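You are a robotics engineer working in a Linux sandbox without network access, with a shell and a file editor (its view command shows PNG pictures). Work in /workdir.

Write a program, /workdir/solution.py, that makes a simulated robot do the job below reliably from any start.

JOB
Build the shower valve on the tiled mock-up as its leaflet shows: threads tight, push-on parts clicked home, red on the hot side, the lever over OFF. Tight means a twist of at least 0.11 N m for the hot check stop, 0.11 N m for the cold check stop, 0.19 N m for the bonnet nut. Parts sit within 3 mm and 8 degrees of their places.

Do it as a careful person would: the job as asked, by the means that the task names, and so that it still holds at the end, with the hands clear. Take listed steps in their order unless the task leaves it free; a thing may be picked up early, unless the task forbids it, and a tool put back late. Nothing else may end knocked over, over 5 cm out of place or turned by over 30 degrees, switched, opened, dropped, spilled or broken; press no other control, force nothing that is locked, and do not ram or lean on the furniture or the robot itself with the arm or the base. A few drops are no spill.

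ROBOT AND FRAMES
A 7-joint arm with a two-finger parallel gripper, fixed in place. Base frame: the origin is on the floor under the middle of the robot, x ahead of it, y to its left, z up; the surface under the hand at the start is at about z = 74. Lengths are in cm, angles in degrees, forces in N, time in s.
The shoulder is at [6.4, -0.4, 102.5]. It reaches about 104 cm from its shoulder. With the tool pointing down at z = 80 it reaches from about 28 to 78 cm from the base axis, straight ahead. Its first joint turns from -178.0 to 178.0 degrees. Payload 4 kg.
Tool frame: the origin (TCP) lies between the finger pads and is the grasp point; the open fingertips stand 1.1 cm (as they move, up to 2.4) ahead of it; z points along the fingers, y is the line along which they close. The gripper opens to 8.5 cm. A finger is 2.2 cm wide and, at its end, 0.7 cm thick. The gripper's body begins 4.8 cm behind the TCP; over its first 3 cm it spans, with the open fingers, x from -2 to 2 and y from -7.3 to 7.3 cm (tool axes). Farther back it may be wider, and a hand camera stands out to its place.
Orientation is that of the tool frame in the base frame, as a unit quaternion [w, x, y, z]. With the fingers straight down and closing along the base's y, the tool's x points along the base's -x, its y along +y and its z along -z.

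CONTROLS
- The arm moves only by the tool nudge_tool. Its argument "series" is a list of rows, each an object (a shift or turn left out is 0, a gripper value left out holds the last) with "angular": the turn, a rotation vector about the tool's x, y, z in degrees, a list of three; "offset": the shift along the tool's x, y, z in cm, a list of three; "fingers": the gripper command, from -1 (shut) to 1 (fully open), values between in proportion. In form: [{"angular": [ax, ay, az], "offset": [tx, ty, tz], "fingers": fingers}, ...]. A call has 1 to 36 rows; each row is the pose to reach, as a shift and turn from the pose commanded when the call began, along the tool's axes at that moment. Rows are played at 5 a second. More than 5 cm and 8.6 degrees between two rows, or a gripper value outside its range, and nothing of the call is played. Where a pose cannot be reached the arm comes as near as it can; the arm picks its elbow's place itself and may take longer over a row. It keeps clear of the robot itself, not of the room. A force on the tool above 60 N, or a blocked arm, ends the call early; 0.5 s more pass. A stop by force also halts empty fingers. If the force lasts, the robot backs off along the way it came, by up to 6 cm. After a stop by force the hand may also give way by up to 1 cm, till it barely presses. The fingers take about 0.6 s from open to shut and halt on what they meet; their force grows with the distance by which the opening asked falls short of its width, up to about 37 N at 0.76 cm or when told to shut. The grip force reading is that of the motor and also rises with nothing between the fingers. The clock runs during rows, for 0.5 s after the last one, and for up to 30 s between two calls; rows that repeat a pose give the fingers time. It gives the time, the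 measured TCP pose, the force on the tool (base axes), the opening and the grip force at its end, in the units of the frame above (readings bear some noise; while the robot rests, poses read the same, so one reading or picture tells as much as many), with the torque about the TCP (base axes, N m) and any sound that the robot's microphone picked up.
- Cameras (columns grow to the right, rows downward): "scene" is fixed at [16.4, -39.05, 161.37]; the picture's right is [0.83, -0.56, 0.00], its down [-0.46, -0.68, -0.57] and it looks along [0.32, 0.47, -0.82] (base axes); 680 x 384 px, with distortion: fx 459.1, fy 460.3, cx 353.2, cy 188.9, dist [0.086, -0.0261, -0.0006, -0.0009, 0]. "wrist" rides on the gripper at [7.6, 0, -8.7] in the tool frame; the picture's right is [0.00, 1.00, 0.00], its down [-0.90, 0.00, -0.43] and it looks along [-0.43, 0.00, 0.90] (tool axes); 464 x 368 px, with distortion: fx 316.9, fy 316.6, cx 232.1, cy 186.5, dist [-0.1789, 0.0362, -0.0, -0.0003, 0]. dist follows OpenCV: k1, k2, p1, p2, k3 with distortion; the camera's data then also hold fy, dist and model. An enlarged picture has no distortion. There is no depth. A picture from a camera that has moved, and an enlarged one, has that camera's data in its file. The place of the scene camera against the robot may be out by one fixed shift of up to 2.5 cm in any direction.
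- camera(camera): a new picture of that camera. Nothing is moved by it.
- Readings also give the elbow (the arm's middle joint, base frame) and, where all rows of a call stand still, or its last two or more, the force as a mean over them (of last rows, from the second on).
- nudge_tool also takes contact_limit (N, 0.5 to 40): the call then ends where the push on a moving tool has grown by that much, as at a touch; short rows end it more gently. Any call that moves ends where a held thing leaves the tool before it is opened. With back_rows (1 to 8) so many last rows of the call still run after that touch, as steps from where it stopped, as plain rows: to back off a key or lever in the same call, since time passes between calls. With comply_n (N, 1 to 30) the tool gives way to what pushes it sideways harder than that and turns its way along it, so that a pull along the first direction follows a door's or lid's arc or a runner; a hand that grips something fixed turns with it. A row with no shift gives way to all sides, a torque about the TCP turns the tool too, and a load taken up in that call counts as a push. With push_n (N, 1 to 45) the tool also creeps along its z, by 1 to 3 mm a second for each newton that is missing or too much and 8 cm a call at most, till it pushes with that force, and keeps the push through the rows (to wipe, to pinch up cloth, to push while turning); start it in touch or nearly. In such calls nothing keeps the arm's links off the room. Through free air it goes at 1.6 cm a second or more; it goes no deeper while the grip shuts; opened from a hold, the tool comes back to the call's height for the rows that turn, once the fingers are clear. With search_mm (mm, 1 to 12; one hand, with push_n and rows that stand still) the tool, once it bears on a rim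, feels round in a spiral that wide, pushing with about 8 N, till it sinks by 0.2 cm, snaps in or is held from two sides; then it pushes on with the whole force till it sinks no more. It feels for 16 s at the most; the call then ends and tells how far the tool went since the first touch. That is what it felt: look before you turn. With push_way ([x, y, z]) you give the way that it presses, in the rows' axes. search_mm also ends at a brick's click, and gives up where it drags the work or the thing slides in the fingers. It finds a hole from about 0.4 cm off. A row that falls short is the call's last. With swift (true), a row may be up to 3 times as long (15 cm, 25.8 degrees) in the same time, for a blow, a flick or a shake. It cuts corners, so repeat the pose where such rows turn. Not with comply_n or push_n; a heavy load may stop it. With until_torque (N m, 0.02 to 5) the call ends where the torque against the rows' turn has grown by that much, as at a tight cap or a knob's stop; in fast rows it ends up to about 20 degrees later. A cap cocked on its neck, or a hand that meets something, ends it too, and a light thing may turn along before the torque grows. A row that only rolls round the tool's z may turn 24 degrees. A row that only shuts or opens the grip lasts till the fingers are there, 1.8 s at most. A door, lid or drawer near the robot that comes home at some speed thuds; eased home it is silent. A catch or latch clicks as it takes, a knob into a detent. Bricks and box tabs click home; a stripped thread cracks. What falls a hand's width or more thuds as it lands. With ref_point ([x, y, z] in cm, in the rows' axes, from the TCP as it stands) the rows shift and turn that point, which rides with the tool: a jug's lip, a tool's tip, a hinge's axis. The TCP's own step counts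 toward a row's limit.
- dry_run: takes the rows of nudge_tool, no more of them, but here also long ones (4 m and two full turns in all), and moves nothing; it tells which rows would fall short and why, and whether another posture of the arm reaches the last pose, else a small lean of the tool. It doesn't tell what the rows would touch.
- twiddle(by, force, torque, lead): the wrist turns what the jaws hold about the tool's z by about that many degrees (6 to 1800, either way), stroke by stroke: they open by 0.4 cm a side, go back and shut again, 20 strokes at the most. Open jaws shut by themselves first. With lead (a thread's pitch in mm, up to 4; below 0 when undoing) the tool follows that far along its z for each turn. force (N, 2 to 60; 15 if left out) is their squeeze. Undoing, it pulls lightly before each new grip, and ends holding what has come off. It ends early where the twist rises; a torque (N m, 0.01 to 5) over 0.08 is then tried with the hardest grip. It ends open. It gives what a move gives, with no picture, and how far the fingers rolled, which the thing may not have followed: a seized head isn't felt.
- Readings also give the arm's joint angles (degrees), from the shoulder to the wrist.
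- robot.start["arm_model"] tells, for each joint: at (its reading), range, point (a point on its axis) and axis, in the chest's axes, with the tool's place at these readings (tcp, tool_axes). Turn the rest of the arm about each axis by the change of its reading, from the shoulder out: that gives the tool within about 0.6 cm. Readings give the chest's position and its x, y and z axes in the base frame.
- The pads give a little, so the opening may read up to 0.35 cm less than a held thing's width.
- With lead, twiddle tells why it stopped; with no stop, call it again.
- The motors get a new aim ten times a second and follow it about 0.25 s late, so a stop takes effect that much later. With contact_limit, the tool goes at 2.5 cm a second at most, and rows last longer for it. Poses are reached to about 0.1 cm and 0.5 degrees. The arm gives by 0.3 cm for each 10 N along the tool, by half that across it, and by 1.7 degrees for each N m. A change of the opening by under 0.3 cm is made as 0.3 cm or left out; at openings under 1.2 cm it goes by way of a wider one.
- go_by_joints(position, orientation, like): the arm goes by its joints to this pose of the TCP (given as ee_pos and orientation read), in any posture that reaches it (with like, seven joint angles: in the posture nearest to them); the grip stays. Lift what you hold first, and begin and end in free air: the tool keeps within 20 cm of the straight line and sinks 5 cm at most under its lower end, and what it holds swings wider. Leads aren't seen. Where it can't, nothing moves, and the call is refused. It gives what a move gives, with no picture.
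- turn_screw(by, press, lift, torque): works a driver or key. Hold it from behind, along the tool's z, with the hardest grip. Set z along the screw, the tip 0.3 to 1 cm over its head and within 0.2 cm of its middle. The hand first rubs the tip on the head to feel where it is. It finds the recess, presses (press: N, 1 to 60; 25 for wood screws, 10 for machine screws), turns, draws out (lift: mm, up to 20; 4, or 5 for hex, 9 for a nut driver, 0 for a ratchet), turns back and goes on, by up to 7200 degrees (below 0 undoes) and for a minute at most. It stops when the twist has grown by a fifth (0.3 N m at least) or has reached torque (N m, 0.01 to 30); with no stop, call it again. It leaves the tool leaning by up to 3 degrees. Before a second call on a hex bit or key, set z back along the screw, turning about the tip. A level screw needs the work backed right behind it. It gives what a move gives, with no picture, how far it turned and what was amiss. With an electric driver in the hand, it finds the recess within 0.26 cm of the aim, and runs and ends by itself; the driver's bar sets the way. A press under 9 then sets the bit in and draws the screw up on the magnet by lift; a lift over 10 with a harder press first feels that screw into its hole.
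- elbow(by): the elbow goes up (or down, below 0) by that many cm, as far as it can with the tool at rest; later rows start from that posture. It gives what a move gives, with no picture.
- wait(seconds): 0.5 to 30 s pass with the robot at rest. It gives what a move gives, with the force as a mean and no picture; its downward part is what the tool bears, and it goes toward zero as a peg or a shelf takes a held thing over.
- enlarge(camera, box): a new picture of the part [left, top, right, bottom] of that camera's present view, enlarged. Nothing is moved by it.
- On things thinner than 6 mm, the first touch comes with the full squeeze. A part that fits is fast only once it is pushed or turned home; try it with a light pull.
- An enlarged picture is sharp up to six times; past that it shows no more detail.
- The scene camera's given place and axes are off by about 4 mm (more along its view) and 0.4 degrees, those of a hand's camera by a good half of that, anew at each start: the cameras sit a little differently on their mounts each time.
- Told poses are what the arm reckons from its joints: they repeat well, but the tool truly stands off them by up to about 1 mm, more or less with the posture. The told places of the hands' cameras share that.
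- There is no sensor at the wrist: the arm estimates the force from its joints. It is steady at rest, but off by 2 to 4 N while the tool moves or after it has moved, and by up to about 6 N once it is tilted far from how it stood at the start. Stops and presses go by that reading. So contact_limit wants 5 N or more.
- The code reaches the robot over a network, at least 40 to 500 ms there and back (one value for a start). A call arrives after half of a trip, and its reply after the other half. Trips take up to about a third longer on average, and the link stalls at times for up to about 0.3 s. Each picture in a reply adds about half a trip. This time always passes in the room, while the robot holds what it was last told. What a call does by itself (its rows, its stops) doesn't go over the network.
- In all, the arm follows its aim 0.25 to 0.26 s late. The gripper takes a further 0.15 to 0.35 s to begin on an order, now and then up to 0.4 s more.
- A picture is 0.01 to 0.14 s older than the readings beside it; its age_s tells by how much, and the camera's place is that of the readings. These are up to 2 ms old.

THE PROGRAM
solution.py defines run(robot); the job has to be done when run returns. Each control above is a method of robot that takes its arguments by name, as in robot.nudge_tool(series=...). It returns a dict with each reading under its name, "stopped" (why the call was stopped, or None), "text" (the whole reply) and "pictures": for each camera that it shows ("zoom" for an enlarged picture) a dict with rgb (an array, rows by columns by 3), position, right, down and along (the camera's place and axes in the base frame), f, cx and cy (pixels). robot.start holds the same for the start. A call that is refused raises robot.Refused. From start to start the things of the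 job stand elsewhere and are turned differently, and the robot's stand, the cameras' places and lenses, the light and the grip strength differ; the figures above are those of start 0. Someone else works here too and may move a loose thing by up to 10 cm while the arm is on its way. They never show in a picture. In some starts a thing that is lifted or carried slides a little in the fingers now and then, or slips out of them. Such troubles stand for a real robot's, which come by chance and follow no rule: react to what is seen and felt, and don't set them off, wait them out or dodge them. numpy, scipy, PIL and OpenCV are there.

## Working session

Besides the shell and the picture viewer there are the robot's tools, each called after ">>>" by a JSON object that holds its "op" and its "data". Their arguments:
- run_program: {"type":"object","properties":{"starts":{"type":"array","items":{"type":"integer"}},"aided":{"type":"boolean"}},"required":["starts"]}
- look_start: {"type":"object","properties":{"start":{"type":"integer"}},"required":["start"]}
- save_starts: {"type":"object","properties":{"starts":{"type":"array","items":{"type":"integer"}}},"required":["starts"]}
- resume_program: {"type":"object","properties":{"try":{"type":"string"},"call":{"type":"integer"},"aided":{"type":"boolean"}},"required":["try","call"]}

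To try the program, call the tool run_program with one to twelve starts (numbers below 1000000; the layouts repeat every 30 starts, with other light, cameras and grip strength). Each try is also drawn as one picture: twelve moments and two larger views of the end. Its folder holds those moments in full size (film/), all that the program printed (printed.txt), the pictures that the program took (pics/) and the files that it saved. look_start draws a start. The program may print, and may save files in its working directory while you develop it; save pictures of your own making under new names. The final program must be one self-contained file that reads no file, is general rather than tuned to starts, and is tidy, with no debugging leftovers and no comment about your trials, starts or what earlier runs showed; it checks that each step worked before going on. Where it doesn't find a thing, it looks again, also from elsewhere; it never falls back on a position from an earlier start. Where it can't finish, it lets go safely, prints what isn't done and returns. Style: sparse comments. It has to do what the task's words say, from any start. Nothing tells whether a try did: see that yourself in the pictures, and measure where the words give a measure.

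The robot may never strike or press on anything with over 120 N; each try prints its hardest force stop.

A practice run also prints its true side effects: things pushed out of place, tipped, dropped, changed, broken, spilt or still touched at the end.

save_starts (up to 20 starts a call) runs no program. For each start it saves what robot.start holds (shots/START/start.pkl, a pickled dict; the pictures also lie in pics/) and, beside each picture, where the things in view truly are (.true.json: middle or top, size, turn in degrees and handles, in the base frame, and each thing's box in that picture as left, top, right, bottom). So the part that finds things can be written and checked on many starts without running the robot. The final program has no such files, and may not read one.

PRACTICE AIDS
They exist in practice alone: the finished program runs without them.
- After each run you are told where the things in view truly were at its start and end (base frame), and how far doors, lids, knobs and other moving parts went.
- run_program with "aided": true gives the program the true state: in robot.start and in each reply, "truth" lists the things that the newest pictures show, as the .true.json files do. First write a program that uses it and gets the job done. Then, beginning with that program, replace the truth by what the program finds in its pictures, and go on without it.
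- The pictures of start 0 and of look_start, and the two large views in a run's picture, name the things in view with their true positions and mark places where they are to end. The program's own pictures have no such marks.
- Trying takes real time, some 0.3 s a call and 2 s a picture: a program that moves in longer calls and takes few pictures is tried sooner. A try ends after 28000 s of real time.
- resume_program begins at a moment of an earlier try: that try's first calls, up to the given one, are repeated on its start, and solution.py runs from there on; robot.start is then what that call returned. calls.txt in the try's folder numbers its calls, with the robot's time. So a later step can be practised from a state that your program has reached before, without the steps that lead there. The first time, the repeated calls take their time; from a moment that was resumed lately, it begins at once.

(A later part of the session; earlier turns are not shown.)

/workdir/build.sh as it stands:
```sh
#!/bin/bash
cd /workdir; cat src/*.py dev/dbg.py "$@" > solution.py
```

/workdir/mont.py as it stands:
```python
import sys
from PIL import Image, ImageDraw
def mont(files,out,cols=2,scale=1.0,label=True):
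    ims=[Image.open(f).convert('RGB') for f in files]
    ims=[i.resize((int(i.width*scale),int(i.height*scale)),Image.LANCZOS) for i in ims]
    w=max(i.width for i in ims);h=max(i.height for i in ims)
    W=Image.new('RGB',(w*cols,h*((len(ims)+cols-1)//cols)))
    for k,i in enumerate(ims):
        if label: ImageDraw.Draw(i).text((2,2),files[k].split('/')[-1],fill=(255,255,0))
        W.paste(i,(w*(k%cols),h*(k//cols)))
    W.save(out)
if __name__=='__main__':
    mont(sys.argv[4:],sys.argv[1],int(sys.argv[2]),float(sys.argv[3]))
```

```bash
cd /workdir; cat src/a_geom.py src/c_view.py
```

```text
"""Builds the shower valve on the tiled mock-up. Lengths in cm, angles in degrees."""
import itertools
import math
from dataclasses import dataclass, replace

import cv2
import numpy as np
from scipy import ndimage
from scipy.optimize import least_squares
from scipy.spatial.transform import Rotation

UP = np.array([0.0, 0.0, 1.0])
BENCH = 74.0
TILE = BENCH + 5.8
TILE_HALF, SLOT_U, SLOT_V, STUD_V = 11.0, 3.2, 7.2, 5.5
LEAFLET_HALF, LEAFLET_RUN, LEAFLET_RISE = 21.0, 18.6, 26.5
LENS = np.array([7.56, 0.0, -8.75])
LENS_AXES = np.array([[0, 1, 0], [-0.9026, 0, -0.4305], [-0.4305, 0, 0.9026]]).T
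LENS_TILT = 25.5


class Trouble(Exception):
    """A step did not work; it may be tried again."""


class Dropped(Trouble):
    """The held part left the fingers."""


class GiveUp(Exception):
    """The job cannot go on."""


# ---------------------------------------------------------------- geometry

def unit(v):
    v = np.asarray(v, float)
    return v / np.maximum(np.linalg.norm(v, axis=-1, keepdims=True), 1e-9)


def wrap(angle):
    return (angle + 180.0) % 360.0 - 180.0


def heading(angle):
    return np.array([math.cos(math.radians(angle)), math.sin(math.radians(angle)), 0.0])


def bearing(v):
    return math.degrees(math.atan2(v[1], v[0]))


def turn(axis, angle):
    return cv2.Rodrigues(np.asarray(axis, float) * math.radians(angle))[0]


def rotvec(R):
    return Rotation.from_matrix(R).as_rotvec(degrees=True)


def at_height(p, z):
    return np.array([p[0], p[1], z], float)


def hand_axes(yaw, tilt=0.0):
    """Fingers down and jaws level; the camera stands toward yaw, and the fingers lean that way by tilt."""
    return np.column_stack([heading(yaw), heading(yaw - 90), -UP]) @ turn([0, 1, 0], tilt)


def yaw_and_tilt(R):
    yaw = bearing(R[:, 1]) + 90
    return yaw, math.degrees(math.atan2(R[:, 2] @ heading(yaw), -R[2, 2]))


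def fingertip(width):
    """How far the fingertips stand ahead of the TCP at this opening."""
    return 1.1 + 0.925 * (math.sqrt(5.715 ** 2 - (width / 2 - 0.49) ** 2) - 4.304)


def angle_about(axis, a, b):
    return math.degrees(math.atan2(np.cross(a, b) @ axis, a @ b))


class Reach:
    """The arm's postures with the elbow straight up."""

    def __init__(self, start):
        model = start["arm_model"]
        points = np.array(model["point"]) @ np.array(start["chest axes"]) + start["chest position"]
        self.shoulder = at_height(points[0], points[1][2])
        self.upper, self.fore = np.linalg.norm(points[3] - points[1]), np.linalg.norm(points[5] - points[3])
        self.hand = np.linalg.norm(np.subtract(model["tcp"], model["point"][5]))
        self.longest = self.upper + self.fore - 1.5

    def azimuth(self, p):
        return bearing(p - self.shoulder)

    def radius(self, p):
        return math.hypot(*(p - self.shoulder)[:2])

    def joints(self, p, R):
        wrist = p - R[:, 2] * self.hand - self.shoulder
        span = min(max(np.linalg.norm(wrist), 15), self.upper + self.fore - 0.01)
        elbow = math.acos((span ** 2 - self.upper ** 2 - self.fore ** 2) / (2 * self.upper * self.fore))
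        lift = math.atan2(math.hypot(*wrist[:2]), wrist[2]) - math.asin(self.fore * math.sin(elbow) / span)
        out, side = heading(bearing(wrist)), heading(bearing(wrist) + 90)
        forearm = math.sin(lift + elbow) * out + math.cos(lift + elbow) * UP
        hinge = unit(np.cross(forearm, R[:, 2]))
        return np.array([bearing(wrist), math.degrees(lift), 0, math.degrees(elbow),
                         angle_about(-forearm, side, hinge), angle_about(hinge, forearm, R[:, 2]),
                         angle_about(-R[:, 2], hinge, -R[:, 1])])

    def room(self, p, R):
        """About how many degrees are left in the most strained joint; below 0 the pose is out of reach."""
        q = self.joints(p, R)
        spare = self.longest - np.linalg.norm(p - R[:, 2] * self.hand - self.shoulder)
        return min(4 * spare, 138 - q[3], 100 - abs(q[4]), 112 - q[5], q[5] - 12, 168 - abs(q[6]))


# ---------------------------------------------------------------- pictures

class View:
    """A picture and the place it was taken from. Camera axes are the columns right, down, along."""

    def __init__(self, picture):
        self.rgb = picture["rgb"]
        self.told = np.array(picture["position"]), np.column_stack([picture[k] for k in ("right", "down", "along")])
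        self.origin, self.axes = self.told
        self.f = np.array([picture["f"], picture.get("fy", picture["f"])])
        self.middle = np.array([picture["cx"], picture["cy"]]) - 0.5
        self.dist = np.array(picture.get("dist", np.zeros(5)), float)
        self.size = np.array(self.rgb.shape[1::-1])
        self.log = np.log(self.rgb.astype(np.float32) + 12)

    def mount(self, shift, error):
        """Corrects the told place by a shift in base axes and an error (move, turn) in the camera's axes."""
        origin, axes = self.told
        self.origin = origin - shift + axes @ error[:3]
        self.axes = axes @ turn(error[3:], 1)
        R = axes @ LENS_AXES.T
        self.tool = origin - shift - R @ LENS, R
        return self

    def project(self, points):
        local = (points - self.origin) @ self.axes
        xy = local[..., :2] / np.maximum(local[..., 2:], 0.1)
        if self.dist.any():
            k1, k2, p1, p2, _ = self.dist
            x, y = xy[..., 0], xy[..., 1]
            r2 = np.minimum(x * x + y * y, 1.5)
            skew = np.stack([2 * p1 * x * y + p2 * (r2 + 2 * x * x), p1 * (r2 + 2 * y * y) + 2 * p2 * x * y], -1)
            xy = xy * (1 + k1 * r2 + k2 * r2 * r2)[..., None] + np.clip(skew, -0.01, 0.01)
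        return xy * self.f + self.middle

    def on_plane(self, uv, z):
        xy = (np.asarray(uv, float) - self.middle) / self.f
        xy = cv2.undistortPoints(xy.reshape(-1, 1, 2), np.eye(3), self.dist).reshape(xy.shape)
        rays = xy @ self.axes[:, :2].T + self.axes[:, 2]
        return self.origin + rays * (z - self.origin[2]) / rays[..., 2:]

    def inside(self, uv, border=2):
        return ((uv > border) & (uv < self.size - 1 - border)).all(-1)

    def pixel(self, p):
        """The size of a pixel at that point."""
        return (p - self.origin) @ self.axes[:, 2] / self.f[0]

    def normals(self, points, tangents):
        uv = self.project(points)
        along = unit(self.project(points + 0.02 * tangents) - uv)
        return uv, along[:, ::-1] * [1, -1]


def sample(image, uv):
    uv = np.asarray(uv, np.float32)
    flat = uv.reshape(-1, 2)
    flat = np.resize(flat, (len(flat) // 256 + 1, 256, 2))
    values = cv2.remap(image, flat, None, cv2.INTER_LINEAR, borderMode=cv2.BORDER_REPLICATE)
    return values.reshape(-1, *image.shape[2:])[:uv.size // 2].reshape(uv.shape[:-1] + image.shape[2:])


def blur(image, sigma):
    return cv2.GaussianBlur(image, (0, 0), sigma)


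def peak(values, steps):
    """The place and height of each row's highest value, between the steps."""
    i = np.clip(values.argmax(1), 1, len(steps) - 2)
    a, b, c = (values[np.arange(len(values)), i + k] for k in (-1, 0, 1))
    shift = np.clip((a - c) / np.minimum(2 * (a - 2 * b + c), -1e-9), -1, 1)
    return steps[i] + shift * (steps[1] - steps[0]), np.where(b >= np.maximum(a, c), b, 0)


def spot_mockup(view):
    """The rough place and turn of the tiled top, and how well it matches."""
    cell, corner = 0.5, np.array([-20.0, -100.0])
    grid = np.stack(np.meshgrid(np.arange(260), np.arange(400), indexing="ij"), -1) * cell + corner
    uv = view.project(np.dstack([grid, np.full(grid.shape[:2], TILE)]))
    red, green, blue = np.moveaxis(sample(view.log, uv) * view.inside(uv)[..., None], -1, 0)
    teal = np.clip((green - red) / 0.07, 0, 1) * np.clip((green - blue) / 0.04 + 3, 0, 1)
    x, y = np.mgrid[-36:37, -36:37] * cell
    best = (-1.0,)
    for yaw in range(0, 180, 3):
        c, s, _ = heading(yaw)
        u, v = abs(x * c + y * s), abs(y * c - x * s)
        slot, far = (u < SLOT_U) & (v < SLOT_V), np.maximum(u, v)
        tile, rim = (far < TILE_HALF) & ~slot, (far > TILE_HALF) & (far < TILE_HALF + 2)
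        kernel = tile / tile.sum() - 0.4 * slot / slot.sum() - 0.4 * rim / rim.sum()
        score = cv2.filter2D(teal, -1, kernel.astype(np.float32))
        best = max(best, (float(score.max()), int(score.argmax()), yaw))
    score, index, yaw = best
    middle = at_height(grid.reshape(-1, 2)[index], TILE)
    labels = middle + np.outer([9.35, -9.35], heading(yaw + 90))
    hot, cold = sample(blur(view.log[..., 0] - view.log[..., 2], 0.5 / view.pixel(middle)), view.project(labels))
    return score * (abs(hot - cold) > 0.25), middle, yaw if hot > cold else yaw - 180


def tile_edges():
    """Rows of u, v, the outward normal, the kind: 0 a joint, 1 a free edge, 2 a label's edge."""
    rows = []
    for su, sv in itertools.product((1, -1), repeat=2):
        for a, b, normal, kind in [((3.3, 0.1), (11, 0.1), (0, -1), 0), ((11, 0.1), (11, 11), (1, 0), 1),
                                   ((3.3, 11), (11, 11), (0, 1), 1), ((3.3, 0.1), (3.3, 7.2), (-1, 0), 1),
                                   ((0, 7.25), (3, 7.25), (0, -1), 1), ((0.7, 7.85), (0.7, 10.85), (1, 0), 2),
                                   ((-0.1, 7.85), (0.6, 7.85), (0, -1), 2)]:
            count = max(3, int(1.4 * math.dist(a, b)))
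            for point in np.linspace(a, b, count + 2)[1:-1]:
                rows.append([*point * (su, sv), normal[0] * su, normal[1] * sv, kind])
    return np.array(rows)


def fit_mockup(views, middle, yaw):
    """Fits the tile's place and the hand camera's mounting error to views from several sides."""
    shift = np.median([v.mount(np.zeros(3), np.zeros(6)).tool[0] - v.reading for v in views], axis=0)
    model = tile_edges()
    flat = np.zeros((len(model), 1))

    def placed(x):
        R = turn(UP, x[2])
        return np.hstack([model[:, :2], flat]) @ R.T + at_height(x, TILE), np.hstack([model[:, 2:4], flat]) @ R.T

    def misfit(x, found):
        points, normals = placed(x)
        rows = [((view.mount(shift, x[3:]).on_plane(uv, TILE) - points[i]) * normals[i]).sum(1) for view, i, uv in found]
        return np.concatenate(rows + [x[3:] * 0.03])

    x = np.r_[middle[:2], yaw, np.zeros(6)]
    for reach in (1.0, 0.6, 0.3, 0.15, 0.1):
        points, normals = placed(x)
        steps, found = np.linspace(-reach, reach, 61), []
        for view in views:
            view.mount(shift, x[3:])
            uv = view.project(points[:, None] + steps[:, None] * normals[:, None])
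            red, green, _ = np.moveaxis(sample(blur(view.log, 0.9), uv), -1, 0)
            signal = np.where(model[:, 4:] == 2, green, red - green)
            at, rise = peak(np.gradient(signal, steps, axis=1) * view.pixel(middle), steps)
            clean = (model[:, 4] != 1) | (((view.origin - points) * normals).sum(1) < -0.5)
            i = np.flatnonzero(clean & view.inside(uv).all(1) & (rise > 0.025) & (green.min(1) > 3.3))
            if len(i):
                found.append((view, i, view.project(points[i] + at[i, None] * normals[i])))
        if len(found) < len(views):
            raise Trouble("the tile is not where it seemed to be")
        fit = least_squares(misfit, x, args=(found,), loss="cauchy", f_scale=reach / 4)
        x = fit.x
    if (abs(fit.fun) < 0.05).sum() < 60 * len(views):
        raise Trouble("the tile does not fit its pictures")
    print("DBG fit", x.round(3), shift.round(3), len(fit.fun), np.median(abs(fit.fun)).round(4), (abs(fit.fun) < 0.05).sum())
    return at_height(x, TILE), x[2], shift, x[3:]
```

```bash
cd /workdir; cat src/d_arm.py dev/dbg.py dev/c1.py
```

```text
# ---------------------------------------------------------------- the arm

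def hand_balls(width):
    """Balls (x, y, z, radius) in the tool frame that stand for the hand; the first twelve are the fingertips."""
    tip, half = fingertip(width), width / 2
    ends = [(x, s * (half + y), tip, 0) for s in (1, -1) for x in (-1.1, 0, 1.1) for y in (0, 0.75)]
    outline = [(0.8, half + 0.4, tip - 1.2, 0.3), (0.7, half + 1.0, tip - 1.4, 0.4), (0.7, half + 1.1, tip - 2.4, 0.5),
               (0.7, half + 1.2, tip - 3.5, 0.7), (1.0, half + 1.5, tip - 5, 1.0), (1.0, 3.9 + 0.28 * width, -5.2, 1.0),
               (0.8, 5.4 + 0.1 * width, -7.2, 1.1), (0.8, 5.0, -9.5, 1.4)]
    links = [(sx * x, sy * y, z, r) for x, y, z, r in outline for sx in (1, -1) for sy in (1, -1)]
    body = [(0, y, -6.8, 2) for y in (-2, 0, 2)] + [(0, 0, z, 4) for z in (-10, -13)]
    wrist = [(0, 0, z, 4.8) for z in (-17, -22, -27, -32)]
    fittings = [(8.3, 0, -10.4, 2), (5.5, 0, -12, 1.3), (6, 2.5, -16.5, 2.5), (6, -2.5, -16.5, 2.5), (-4.3, 0, -11, 2.2)]
    return np.array(ends + links + body + wrist + fittings, float)


def moved(balls, p, R):
    return np.column_stack([balls[:, :3] @ R.T + p, balls[:, 3]])


def block(middle, yaw, half_u, half_v, radius, top):
    """Something in the way, as a rounded box that stands on the bench."""
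    return [middle[0], middle[1], *heading(yaw)[:2], half_u, half_v, radius, top]


def plan_gaps(points, blocks):
    x, y, c, s, half_u, half_v, radius, _ = blocks.T
    dx, dy = points[..., 0, None] - x, points[..., 1, None] - y
    u, v = abs(dx * c + dy * s) - half_u, abs(dy * c - dx * s) - half_v
    return np.hypot(np.maximum(u, 0), np.maximum(v, 0)) + np.minimum(np.maximum(u, v), 0) - radius


def clearance(balls, blocks):
    side, over = plan_gaps(balls, blocks), balls[:, 2, None] - blocks[:, 7]
    gaps = np.hypot(np.maximum(side, 0), np.maximum(over, 0)) + np.minimum(np.maximum(side, over), 0)
    return (gaps - balls[:, 3, None]).min()


def lift_needed(balls, blocks, margin):
    """How far the balls have to rise to keep this margin to everything."""
    side, room = np.maximum(plan_gaps(balls, blocks), 0), balls[:, 3, None] + margin
    tops = np.where(side < room, blocks[:, 7] + np.sqrt(np.maximum(room ** 2 - side ** 2, 0)), 0)
    return (np.maximum(tops.max(1), BENCH + room[:, 0]) - balls[:, 2]).max()


class Arm:
    def __init__(self, robot):
        self.robot, self.reply = robot, robot.start
        self.reach = Reach(robot.start)
        self.p, self.R = self.measured()
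        self.shift, self.error = np.zeros(3), np.zeros(6)
        self.load = None
        self.held_width = 0.0
        self.sounds = ""
        self.lens = View(robot.start["pictures"]["wrist"])

    @property
    def width(self):
        return min(max(self.reply["gripper_width"], 0), 8.5)

    def measured(self):
        w, *xyz = self.reply["orientation"]
        return np.array(self.reply["ee_pos"]), Rotation.from_quat([*xyz, w]).as_matrix()

    def call(self, name, **arguments):
        try:
            self.reply = getattr(self.robot, name)(**arguments)
        except self.robot.Refused as refusal:
            raise Trouble(f"{name} was refused: {refusal}") from refusal
        self.sounds += str(self.reply.get("heard", ""))
        log_call(self, name, arguments)  # DBG
        if self.reply["stopped"] or name == "twiddle" or "push_n" in arguments or "out of reach" in self.reply["text"]:
            self.p, self.R = self.measured()
        if self.load is not None and ("left the tool" in str(self.reply["stopped"]) or self.width < self.held_width - 0.7):
            self.load = None
            raise Dropped("the part slipped out of the fingers")
        return self.reply

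    def play(self, poses, **options):
        """Runs through the poses; tells whether a touch that was asked for ended it."""
        while poses:
            count = min(len(poses), 36)
            turns = [rotvec(self.R.T @ R) for _, R in poses[:count]]
            count = next((i + 1 for i, w in enumerate(turns) if np.linalg.norm(w) > 150), count)
            rows = [{"offset": (self.R.T @ (p - self.p)).tolist(), "angular": w.tolist()}
                    for (p, _), w in zip(poses[:count], turns)]
            before = self.p, self.R
            self.p, self.R = poses[count - 1]
            try:
                reply = self.call("nudge_tool", series=rows, **options)
            except Trouble as trouble:
                if not isinstance(trouble, Dropped):
                    self.p, self.R = before
                raise
            if reply["stopped"]:
                if "contact_limit" in options and "as much as was asked" in reply["stopped"]:
                    return True
                raise Trouble(reply["stopped"])
            if np.linalg.norm(self.measured()[0] - poses[count - 1][0]) > 1:
                self.p, self.R = self.measured()
                raise Trouble("the arm fell short of its aim")
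            poses = poses[count:]
        return False

    def line(self, p, R=None, step=2.5, rest=0, **options):
        R = self.R if R is None else R
        w = rotvec(R @ self.R.T)
        count = max(1, math.ceil(max(np.linalg.norm(p - self.p) / step, np.linalg.norm(w) / 7)))
        poses = [(self.p + s * (p - self.p), turn(w, s) @ self.R) for s in np.arange(1, count + 1) / count]
        return self.play(poses + poses[-1:] * rest, **options)

    def touch(self, p, step=0.4, force=7):
        return self.line(p, step=step, contact_limit=force)

    def settle(self, p, R):
        """Goes to a pose close by and takes out what the arm misses it by."""
        self.line(p, R, step=1, rest=1)
        for _ in range(2):
            self.p, self.R = self.measured()
            if np.linalg.norm((self.p - p)[:2]) < 0.05 and np.linalg.norm(rotvec(self.R.T @ R)) < 0.4:
                break
            self.line(p, R, rest=1)

    def fingers(self, width):
        self.call("nudge_tool", series=[{"fingers": float(np.clip(width / 4.25 - 1, -1, 1))}])

    def release(self, width):
        self.load = None
        self.fingers(width)

    def balls(self):
        hand = hand_balls(self.width)
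        return hand if self.load is None else np.vstack([hand, self.load])

    def route(self, start, goal, blocks, margin):
        """Poses round the shoulder from start to goal, lifted over what is in the way; None if out of reach."""
        reach, balls = self.reach, self.balls()
        ends = np.array([[reach.azimuth(p), reach.radius(p), p[2], *yaw_and_tilt(R)] for p, R in (start, goal)])
        ends[:, 3] = wrap(ends[:, 3] - ends[:, 0])
        if start[0] is self.p:
            ends[0, 3] += 360 * round((self.reply["joint angles"][6] - ends[0, 3]) / 360)
        span = abs(ends[1] - ends[0])
        count = 2 + int(max(np.linalg.norm(goal[0] - start[0]) / 2, (span[0] + span[3] + span[4]) / 7))
        poses, lifts = [], []
        for azimuth, radius, z, roll, tilt in np.linspace(*ends, count):
            poses.append((at_height(reach.shoulder + radius * heading(azimuth), z), hand_axes(azimuth + roll, tilt)))
            lifts.append(max(0, lift_needed(moved(balls, *poses[-1]), blocks, margin)))
        index = np.arange(count)
        lifts = (np.array(lifts) - 1.5 * np.maximum(abs(index - index[:, None]) - 2, 0)).max(1)
        poses = [(p + UP * lift, R) for (p, R), lift in zip(poses, lifts)]
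        if min(reach.room(*pose) for pose in poses[1:]) < min(-3, reach.room(*start) - 3):
            return None
        return poses + [goal]

    def travel(self, p, R, blocks, margin=2.0):
        here, goal = (self.p, self.R), (p, R)
        poses = self.route(here, goal, blocks, margin)
        for radius, z in itertools.product((50, 42), (max(p[2], self.p[2]), 96)):
            if poses is None:
                azimuth = (self.reach.azimuth(p) + self.reach.azimuth(self.p)) / 2
                via = at_height(self.reach.shoulder + radius * heading(azimuth), z), hand_axes(azimuth)
                first, second = self.route(here, via, blocks, margin), self.route(via, goal, blocks, margin)
                poses = first and second and first[:-1] + second
        if poses is None:
            raise Trouble("there is no way there")
        self.play(resampled([here] + poses) + [goal])

    def look(self, p=None, size=None):
        """A picture of the hand camera: all of it, or enlarged to show this size round a point."""
        if p is None:
            picture = self.robot.camera(camera="wrist")["pictures"]["wrist"]
        else:
            self.lens.origin, self.lens.axes = self.p + self.R @ LENS, self.R @ LENS_AXES
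            half = self.lens.size * np.clip(size / self.lens.pixel(p) / self.lens.size[1], 1 / 6, 1) / 2
            middle = np.clip(self.lens.project(p), half, self.lens.size - half)
            box = np.r_[middle - half, middle + half].round().astype(int).tolist()
            picture = self.robot.enlarge(camera="wrist", box=box)["pictures"]["zoom"]
        view = View(picture).mount(self.shift, self.error)
        view.reading, view.opening = self.measured()[0], self.width
        log_view(self, view, picture)  # DBG
        return view


def resampled(poses):
    """The same way in even steps that a row may take."""
    turns = [rotvec(b[1] @ a[1].T) for a, b in zip(poses, poses[1:])]
    lengths = [max(np.linalg.norm(b[0] - a[0]) / 3, np.linalg.norm(w) / 7.5, 1e-6)
               for a, b, w in zip(poses, poses[1:], turns)]
    marks = np.r_[0, np.cumsum(lengths)]
    rows = []
    for mark in np.linspace(0, marks[-1], math.ceil(marks[-1]) + 1)[1:]:
        i = min(np.searchsorted(marks, mark) - 1, len(turns) - 1)
        share = (mark - marks[i]) / lengths[i]
        rows.append((poses[i][0] + share * (poses[i + 1][0] - poses[i][0]), turn(turns[i], share) @ poses[i][1]))
    return rows


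def camera_pose(target, distance, yaw, tilt):
    """The hand's pose from which the camera looks straight at the target."""
    R = hand_axes(yaw, tilt)
    return target - R @ (LENS + LENS_AXES[:, 2] * distance), R


import pickle, time
LOG = {"views": [], "calls": []}
def log_call(arm, name, arguments):
    r = arm.reply
    ex = [l[:90] for l in r['text'].split('\n') if not l.startswith(('time_s','ee_pos','orientation','contact_force','torque','gripper_w','grip_force','joint','elbow','chest','mean force'))]
    a = {k: v for k, v in arguments.items() if k not in ('series', 'position', 'orientation', 'like')}
    with open('trace.txt', 'a') as f:
        print(' ', r['time_s'], name[:5], len(arguments.get('series', [])), a, r['ee_pos'], np.round(yaw_and_tilt(arm.measured()[1]), 1).tolist(), 'F', r['contact_force'], 'w', r['gripper_width'], 'j3', r['joint angles'][2], 'j7', r['joint angles'][6], ex or '', file=f)
TAG = [None]
LAST = {}
def log_view(arm, view, picture):
    rec = dict(picture={k: v for k, v in picture.items() if k != 'rgb'}, png=cv2.imencode('.png', picture['rgb'])[1], reading=view.reading, opening=view.opening, shift=arm.shift, error=arm.error, tag=TAG[0], truth=LAST.get('truth'), t=arm.reply['time_s'])
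    with open('views.pkl', 'ab') as f: pickle.dump(rec, f)
    LOG['views'].append(0)
    with open('trace.txt', 'a') as f: print('  view', len(LOG['views']) - 1, TAG[0], file=f)
class Spy:
    def __init__(s, robot): s._r = robot; s.start = robot.start; s.Refused = robot.Refused; LAST['truth'] = robot.start.get('truth')
    def __getattr__(s, n):
        f = getattr(s._r, n)
        def g(**k):
            r = f(**k)
            if r.get('pictures'): LAST['truth'] = r.get('truth')
            return r
        return g


def run(robot):
    robot = Spy(robot)
    arm = Arm(robot)
    score, mid, yaw = spot_mockup(View(robot.start["pictures"]["scene"]))
    blocks = np.array([block(mid, yaw, 13, 13, 0, 83)] + [block(mid + heading(yaw) * (23 + k * .75), yaw, 10 - k * .75, 27, 0, BENCH + 2.2 * (k + 1)) for k in range(12)])
    az = arm.reach.azimuth(mid)
    p, R = camera_pose(mid, 32, az + 90, 0)
    arm.travel(p, R, blocks)
    print(arm.reply['joint angles'], arm.reach.joints(p, R).round())
    v = arm.look(); score, mid, yaw = spot_mockup(v); print(score, mid, yaw)
    views = []
    TAG[0] = 'calib'
    for roll, tilt, d in ((90, 0, 24), (0, 25, 26), (0, -5, 22), (-90, 0, 24)):
        arm.travel(*camera_pose(mid, d, az + roll, tilt), blocks); views.append(arm.look(mid, 23))
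    mid, yaw, arm.shift, arm.error = fit_mockup(views, mid, yaw)
    pickle.dump((mid, yaw, arm.shift, arm.error), open('mock.pkl', 'wb'))
    F = turn(UP, yaw); seen = {}; done = set()
    for u, v in ((0, -30), (-22, -28), (-20, -2), (-20, 26), (4, 24), (4, -4)):
        t = at_height(mid + F @ [u, v, 0], BENCH)
        p, R = camera_pose(t, 42, yaw, LENS_TILT)
        print(u, v, round(arm.reach.room(p, R)), end='; ')
        TAG[0] = 'survey'
        arm.travel(p, R, blocks); view = arm.look()
        for th in list(LAST['truth']):
            c = np.array(th['centre']); uv = view.project(c); n = th['name']
            if n not in done and view.inside(uv, 50) and uv[1] < 215 and any(k in n for k in ('stop', 'shower trim', 'lever', 'ring', 'sleeve', 'cartr', 'nut', 'spline', 'index')):
                done.add(n); TAG[0] = 'zoom ' + n; arm.look(c, max(th['size']) + 4)
```

```bash
cd /workdir; ls runs/011_start0 runs/011_start0/pics; cat runs/011_start0/printed.txt; python3 -c "
import json
d=json.load(open('shots/0/pics/'+sorted(__import__('os').listdir('shots/0/pics'))[2]))
print(json.dumps(d)[:3000])
"; ls shots/0/pics
```

```text
runs/011_start0:
calls.txt
film
film.png
mock.pkl
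pics
printed.txt
solution.py
trace.txt
views.pkl

runs/011_start0/pics:
000_scene.json
000_scene.png
000_wrist.json
000_wrist.png
002_wrist.json
002_wrist.png
005_zoom.json
005_zoom.png
007_zoom.json
007_zoom.png
010_zoom.json
010_zoom.png
012_zoom.json
012_zoom.png
015_wrist.json
015_wrist.png
016_zoom.json
016_zoom.png
017_zoom.json
017_zoom.png
018_zoom.json
018_zoom.png
019_zoom.json
019_zoom.png
021_wrist.json
021_wrist.png
022_zoom.json
022_zoom.png
023_zoom.json
023_zoom.png
024_zoom.json
024_zoom.png
027_wrist.json
027_wrist.png
028_zoom.json
028_zoom.png
030_wrist.json
030_wrist.png
033_wrist.json
033_wrist.png
034_zoom.json
034_zoom.png
036_wrist.json
036_wrist.png
037_zoom.json
037_zoom.png
[26.4, 35.0, 19.2, 67.4, -11.4, 79.3, 91.8] [17. 35.  0. 67.  0. 79. 83.]
0.9505726099014282 [60.   8.  79.8] 0
DBG fit [ 5.9973e+01  7.9660e+00 -2.7800e-01  6.3000e-02  4.1000e-02 -1.9000e-02
  3.9000e-02  1.1200e-01  1.5300e-01] [ 0.093 -0.076  0.011] 562 0.0256 452
0 -30 39; -22 -28 21; -20 -2 14; -20 26 40; 4 24 45; 4 -4 34; {"time_s": 0.0, "things": [{"name": "scald limit ring", "centre": [65.2, -5.6, 74.8], "size": [2.1, 2.1, 1.6], "yaw": 154.0, "tilt": 0, "foot_top_z": [74.0, 75.6], "box": [439, 197, 450, 209]}, {"name": "chrome sleeve", "centre": [36.8, -20.5, 76.5], "size": [5.3, 5.3, 5.0], "yaw": 81.0, "tilt": 0, "foot_top_z": [74.0, 79.0], "box": [365, 311, 395, 348]}, {"name": "shower trim plate", "centre": [42.2, 24.6, 75.6], "size": [17.0, 17.0, 3.3], "yaw": 90.0, "tilt": 0, "foot_top_z": [74.0, 77.3], "box": [248, 131, 322, 191]}, {"name": "hot check stop", "centre": [35.2, -13.2, 75.0], "size": [2.1, 2.1, 2.0], "yaw": 112.0, "tilt": 0, "foot_top_z": [74.0, 76.0], "box": [344, 297, 356, 312]}, {"name": "cold check stop", "centre": [44.5, 4.1, 75.0], "size": [2.1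, 2.1, 2.0], "yaw": -56.0, "tilt": 0, "foot_top_z": [74.0, 76.0], "box": [336, 210, 346, 223]}, {"name": "mixer cartridge", "centre": [64.1, -17.9, 75.7], "size": [3.5, 3.5, 8.5], "yaw": -116.0, "tilt": 90, "foot_top_z": [74.0, 77.5], "box": [466, 224, 489, 265]}, {"name": "bonnet nut", "centre": [56.7, -8.6, 75.3], "size": [4.7, 4.7, 2.7], "yaw": 31.0, "tilt": 0, "foot_top_z": [74.0, 76.7], "box": [411, 218, 435, 244]}, {"name": "handle spline", "centre": [59.8, -26.3, 74.9], "size": [1.8, 1.8, 2.2], "yaw": 137.0, "tilt": 90, "foot_top_z": [74.0, 75.8], "box": [486, 285, 500, 296]}, {"name": "shower lever", "centre": [71.3, 30.3, 75.8], "size": [4.0, 10.5, 3.6], "yaw": 8.0, "tilt": 0, "foot_top_z": [74.0, 77.6], "box": [356, 76, 388, 103]}, {"name": "index cap", "centre": [78.6, -19.4, 74.7], "size": [2.2, 2.2, 1.5], "yaw": 144.0, "tilt": 0, "foot_top_z": [74.0, 75.5], "box": [530, 213, 542, 224]}, {"name": "air fill nipple", "centre": [52.0, 54.2, 77.4], "size": [2.5, 2.2, 6.9], "yaw": -90.0, "tilt": 0, "foot_top_z": [74.0, 80.9], "box": [256, 52, 266, 70]}, {"name": "hammer arrestor", "centre": [59.0, 54.2, 78.9], "size": [2.6, 2.6, 9.8], "yaw": -90.0, "tilt": 0, "foot_top_z": [74.0, 83.8], "box": [277, 32, 289, 61]}, {"name": "blue riser pipe", "centre": [52.0, 60.8, 77.6], "size": [1.6, 1.6, 7.2], "yaw": -90.0, "tilt": 0, "foot_top_z": [74.0, 81.2], "box": [244, 36, 254, 57]}, {"name": "test gauge", "centre": [66.0, 54.2, 78.6], "size": [5.2, 2.2, 9.2], "yaw": -90.0, "tilt": 0, "foot_top_z": [74.0, 83.2], "box": [297, 23, 314, 52]}, {"name": "red riser pipe", "centre": [59.0, 60.8, 77.6], "size": [1.6, 1.6, 7.2], "yaw": -90.0, "tilt": 0, "foot_top_z": [74.0, 81.2], "box": [268, 27, 276, 47]}]}
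000_scene.json
000_scene.png
000_scene.true.json
000_wrist.json
000_wrist.png
000_wrist.true.json
```

View /workdir/start0/pics/000_scene.png

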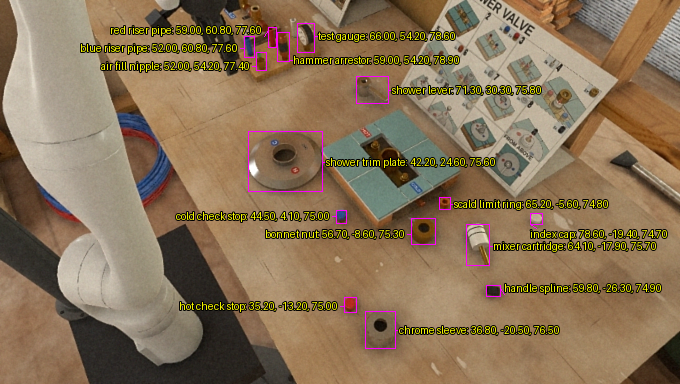

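```bash
cd /workdir; d=runs/011_start0/pics; python3 mont.py pics/m.png 3 1 $d/015_wrist.png $d/021_wrist.png $d/027_wrist.png $d/030_wrist.png $d/033_wrist.png $d/036_wrist.png; python3 mont.py pics/m2.png 5 0.7 $d/016_zoom.png $d/017_zoom.png $d/018_zoom.png $d/019_zoom.png $d/022_zoom.png $d/023_zoom.png $d/024_zoom.png $d/028_zoom.png $d/034_zoom.png $d/037_zoom.png; tail -3 runs/011_start0/calls.txt
```

```text
30 36.6 s nudge_tool
31 36.8 s camera
32 37.1 s enlarge
```

View /workdir/pics/m.png

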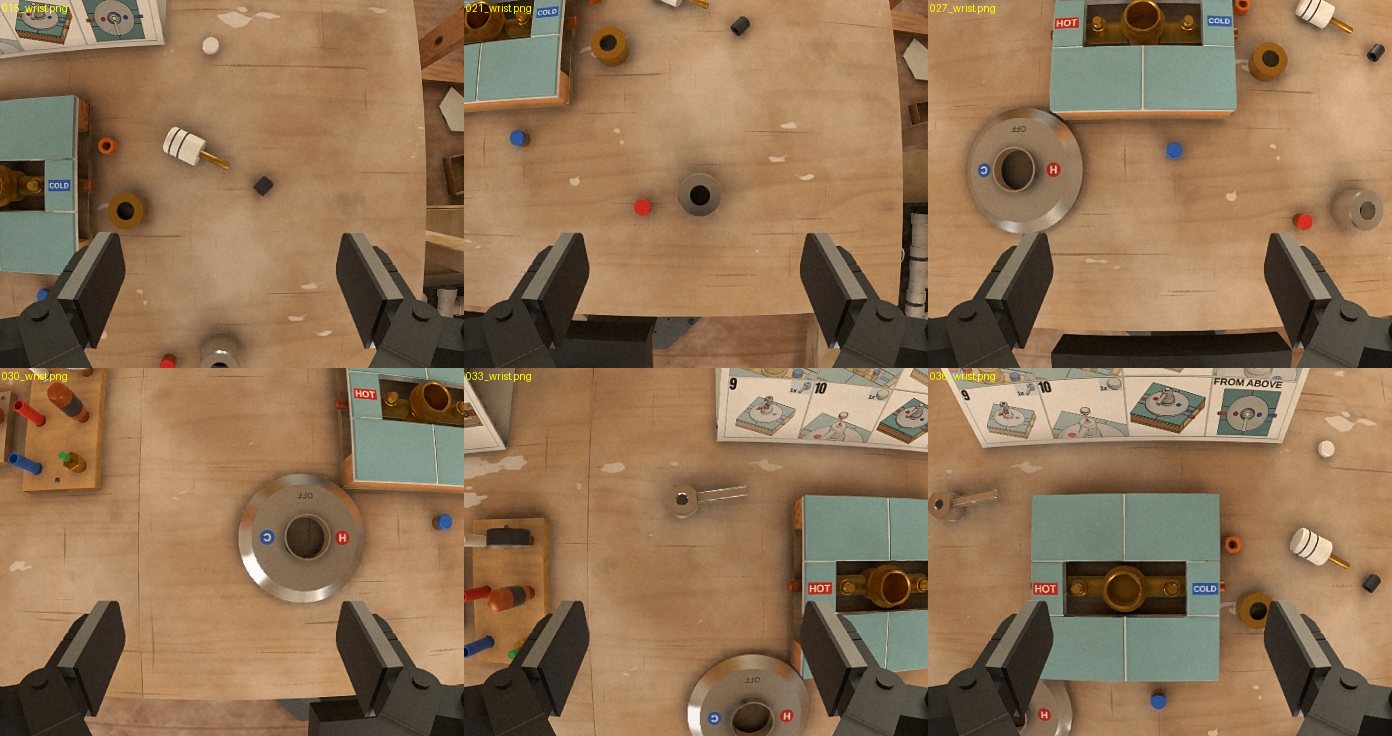

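View /workdir/pics/m2.png

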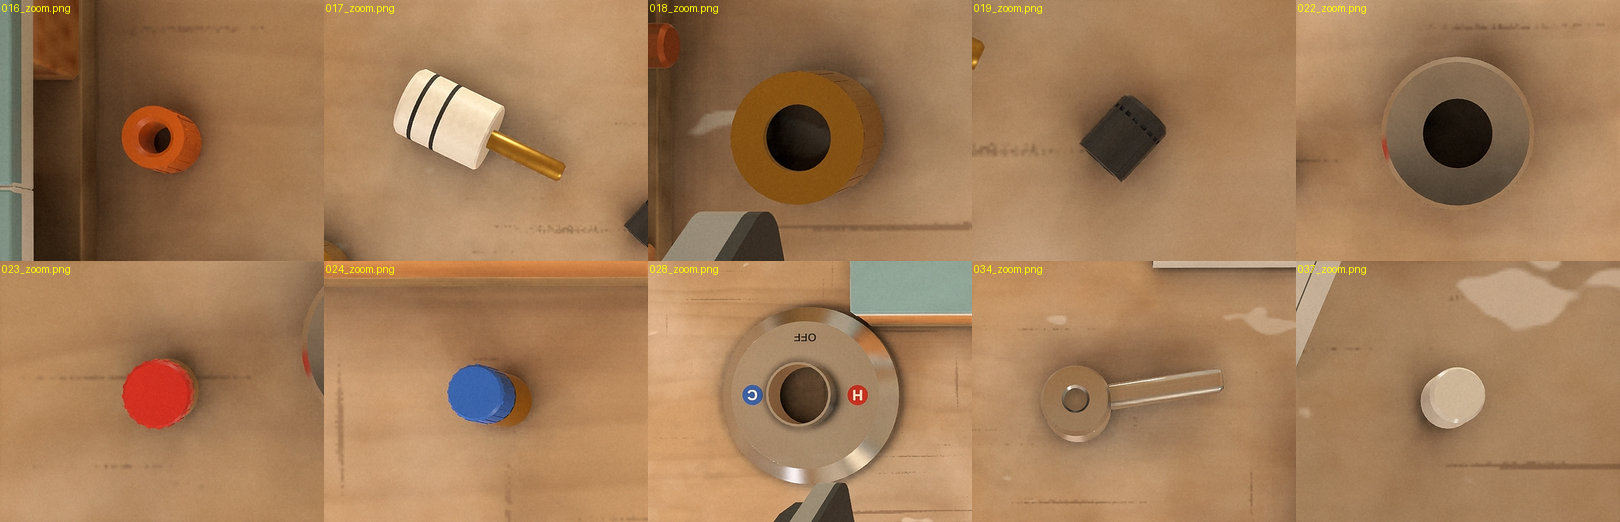

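```bash
cd /workdir; sed -i 's/^    print(arm.reply\[.joint angles.\].*$//; s/; print(score, mid, yaw)//; s/^        print(u, v, round.*$//' dev/c1.py; ./build.sh dev/c1.py; python3 -c "import ast;ast.parse(open('solution.py').read())"
```

```text
(no output)
```

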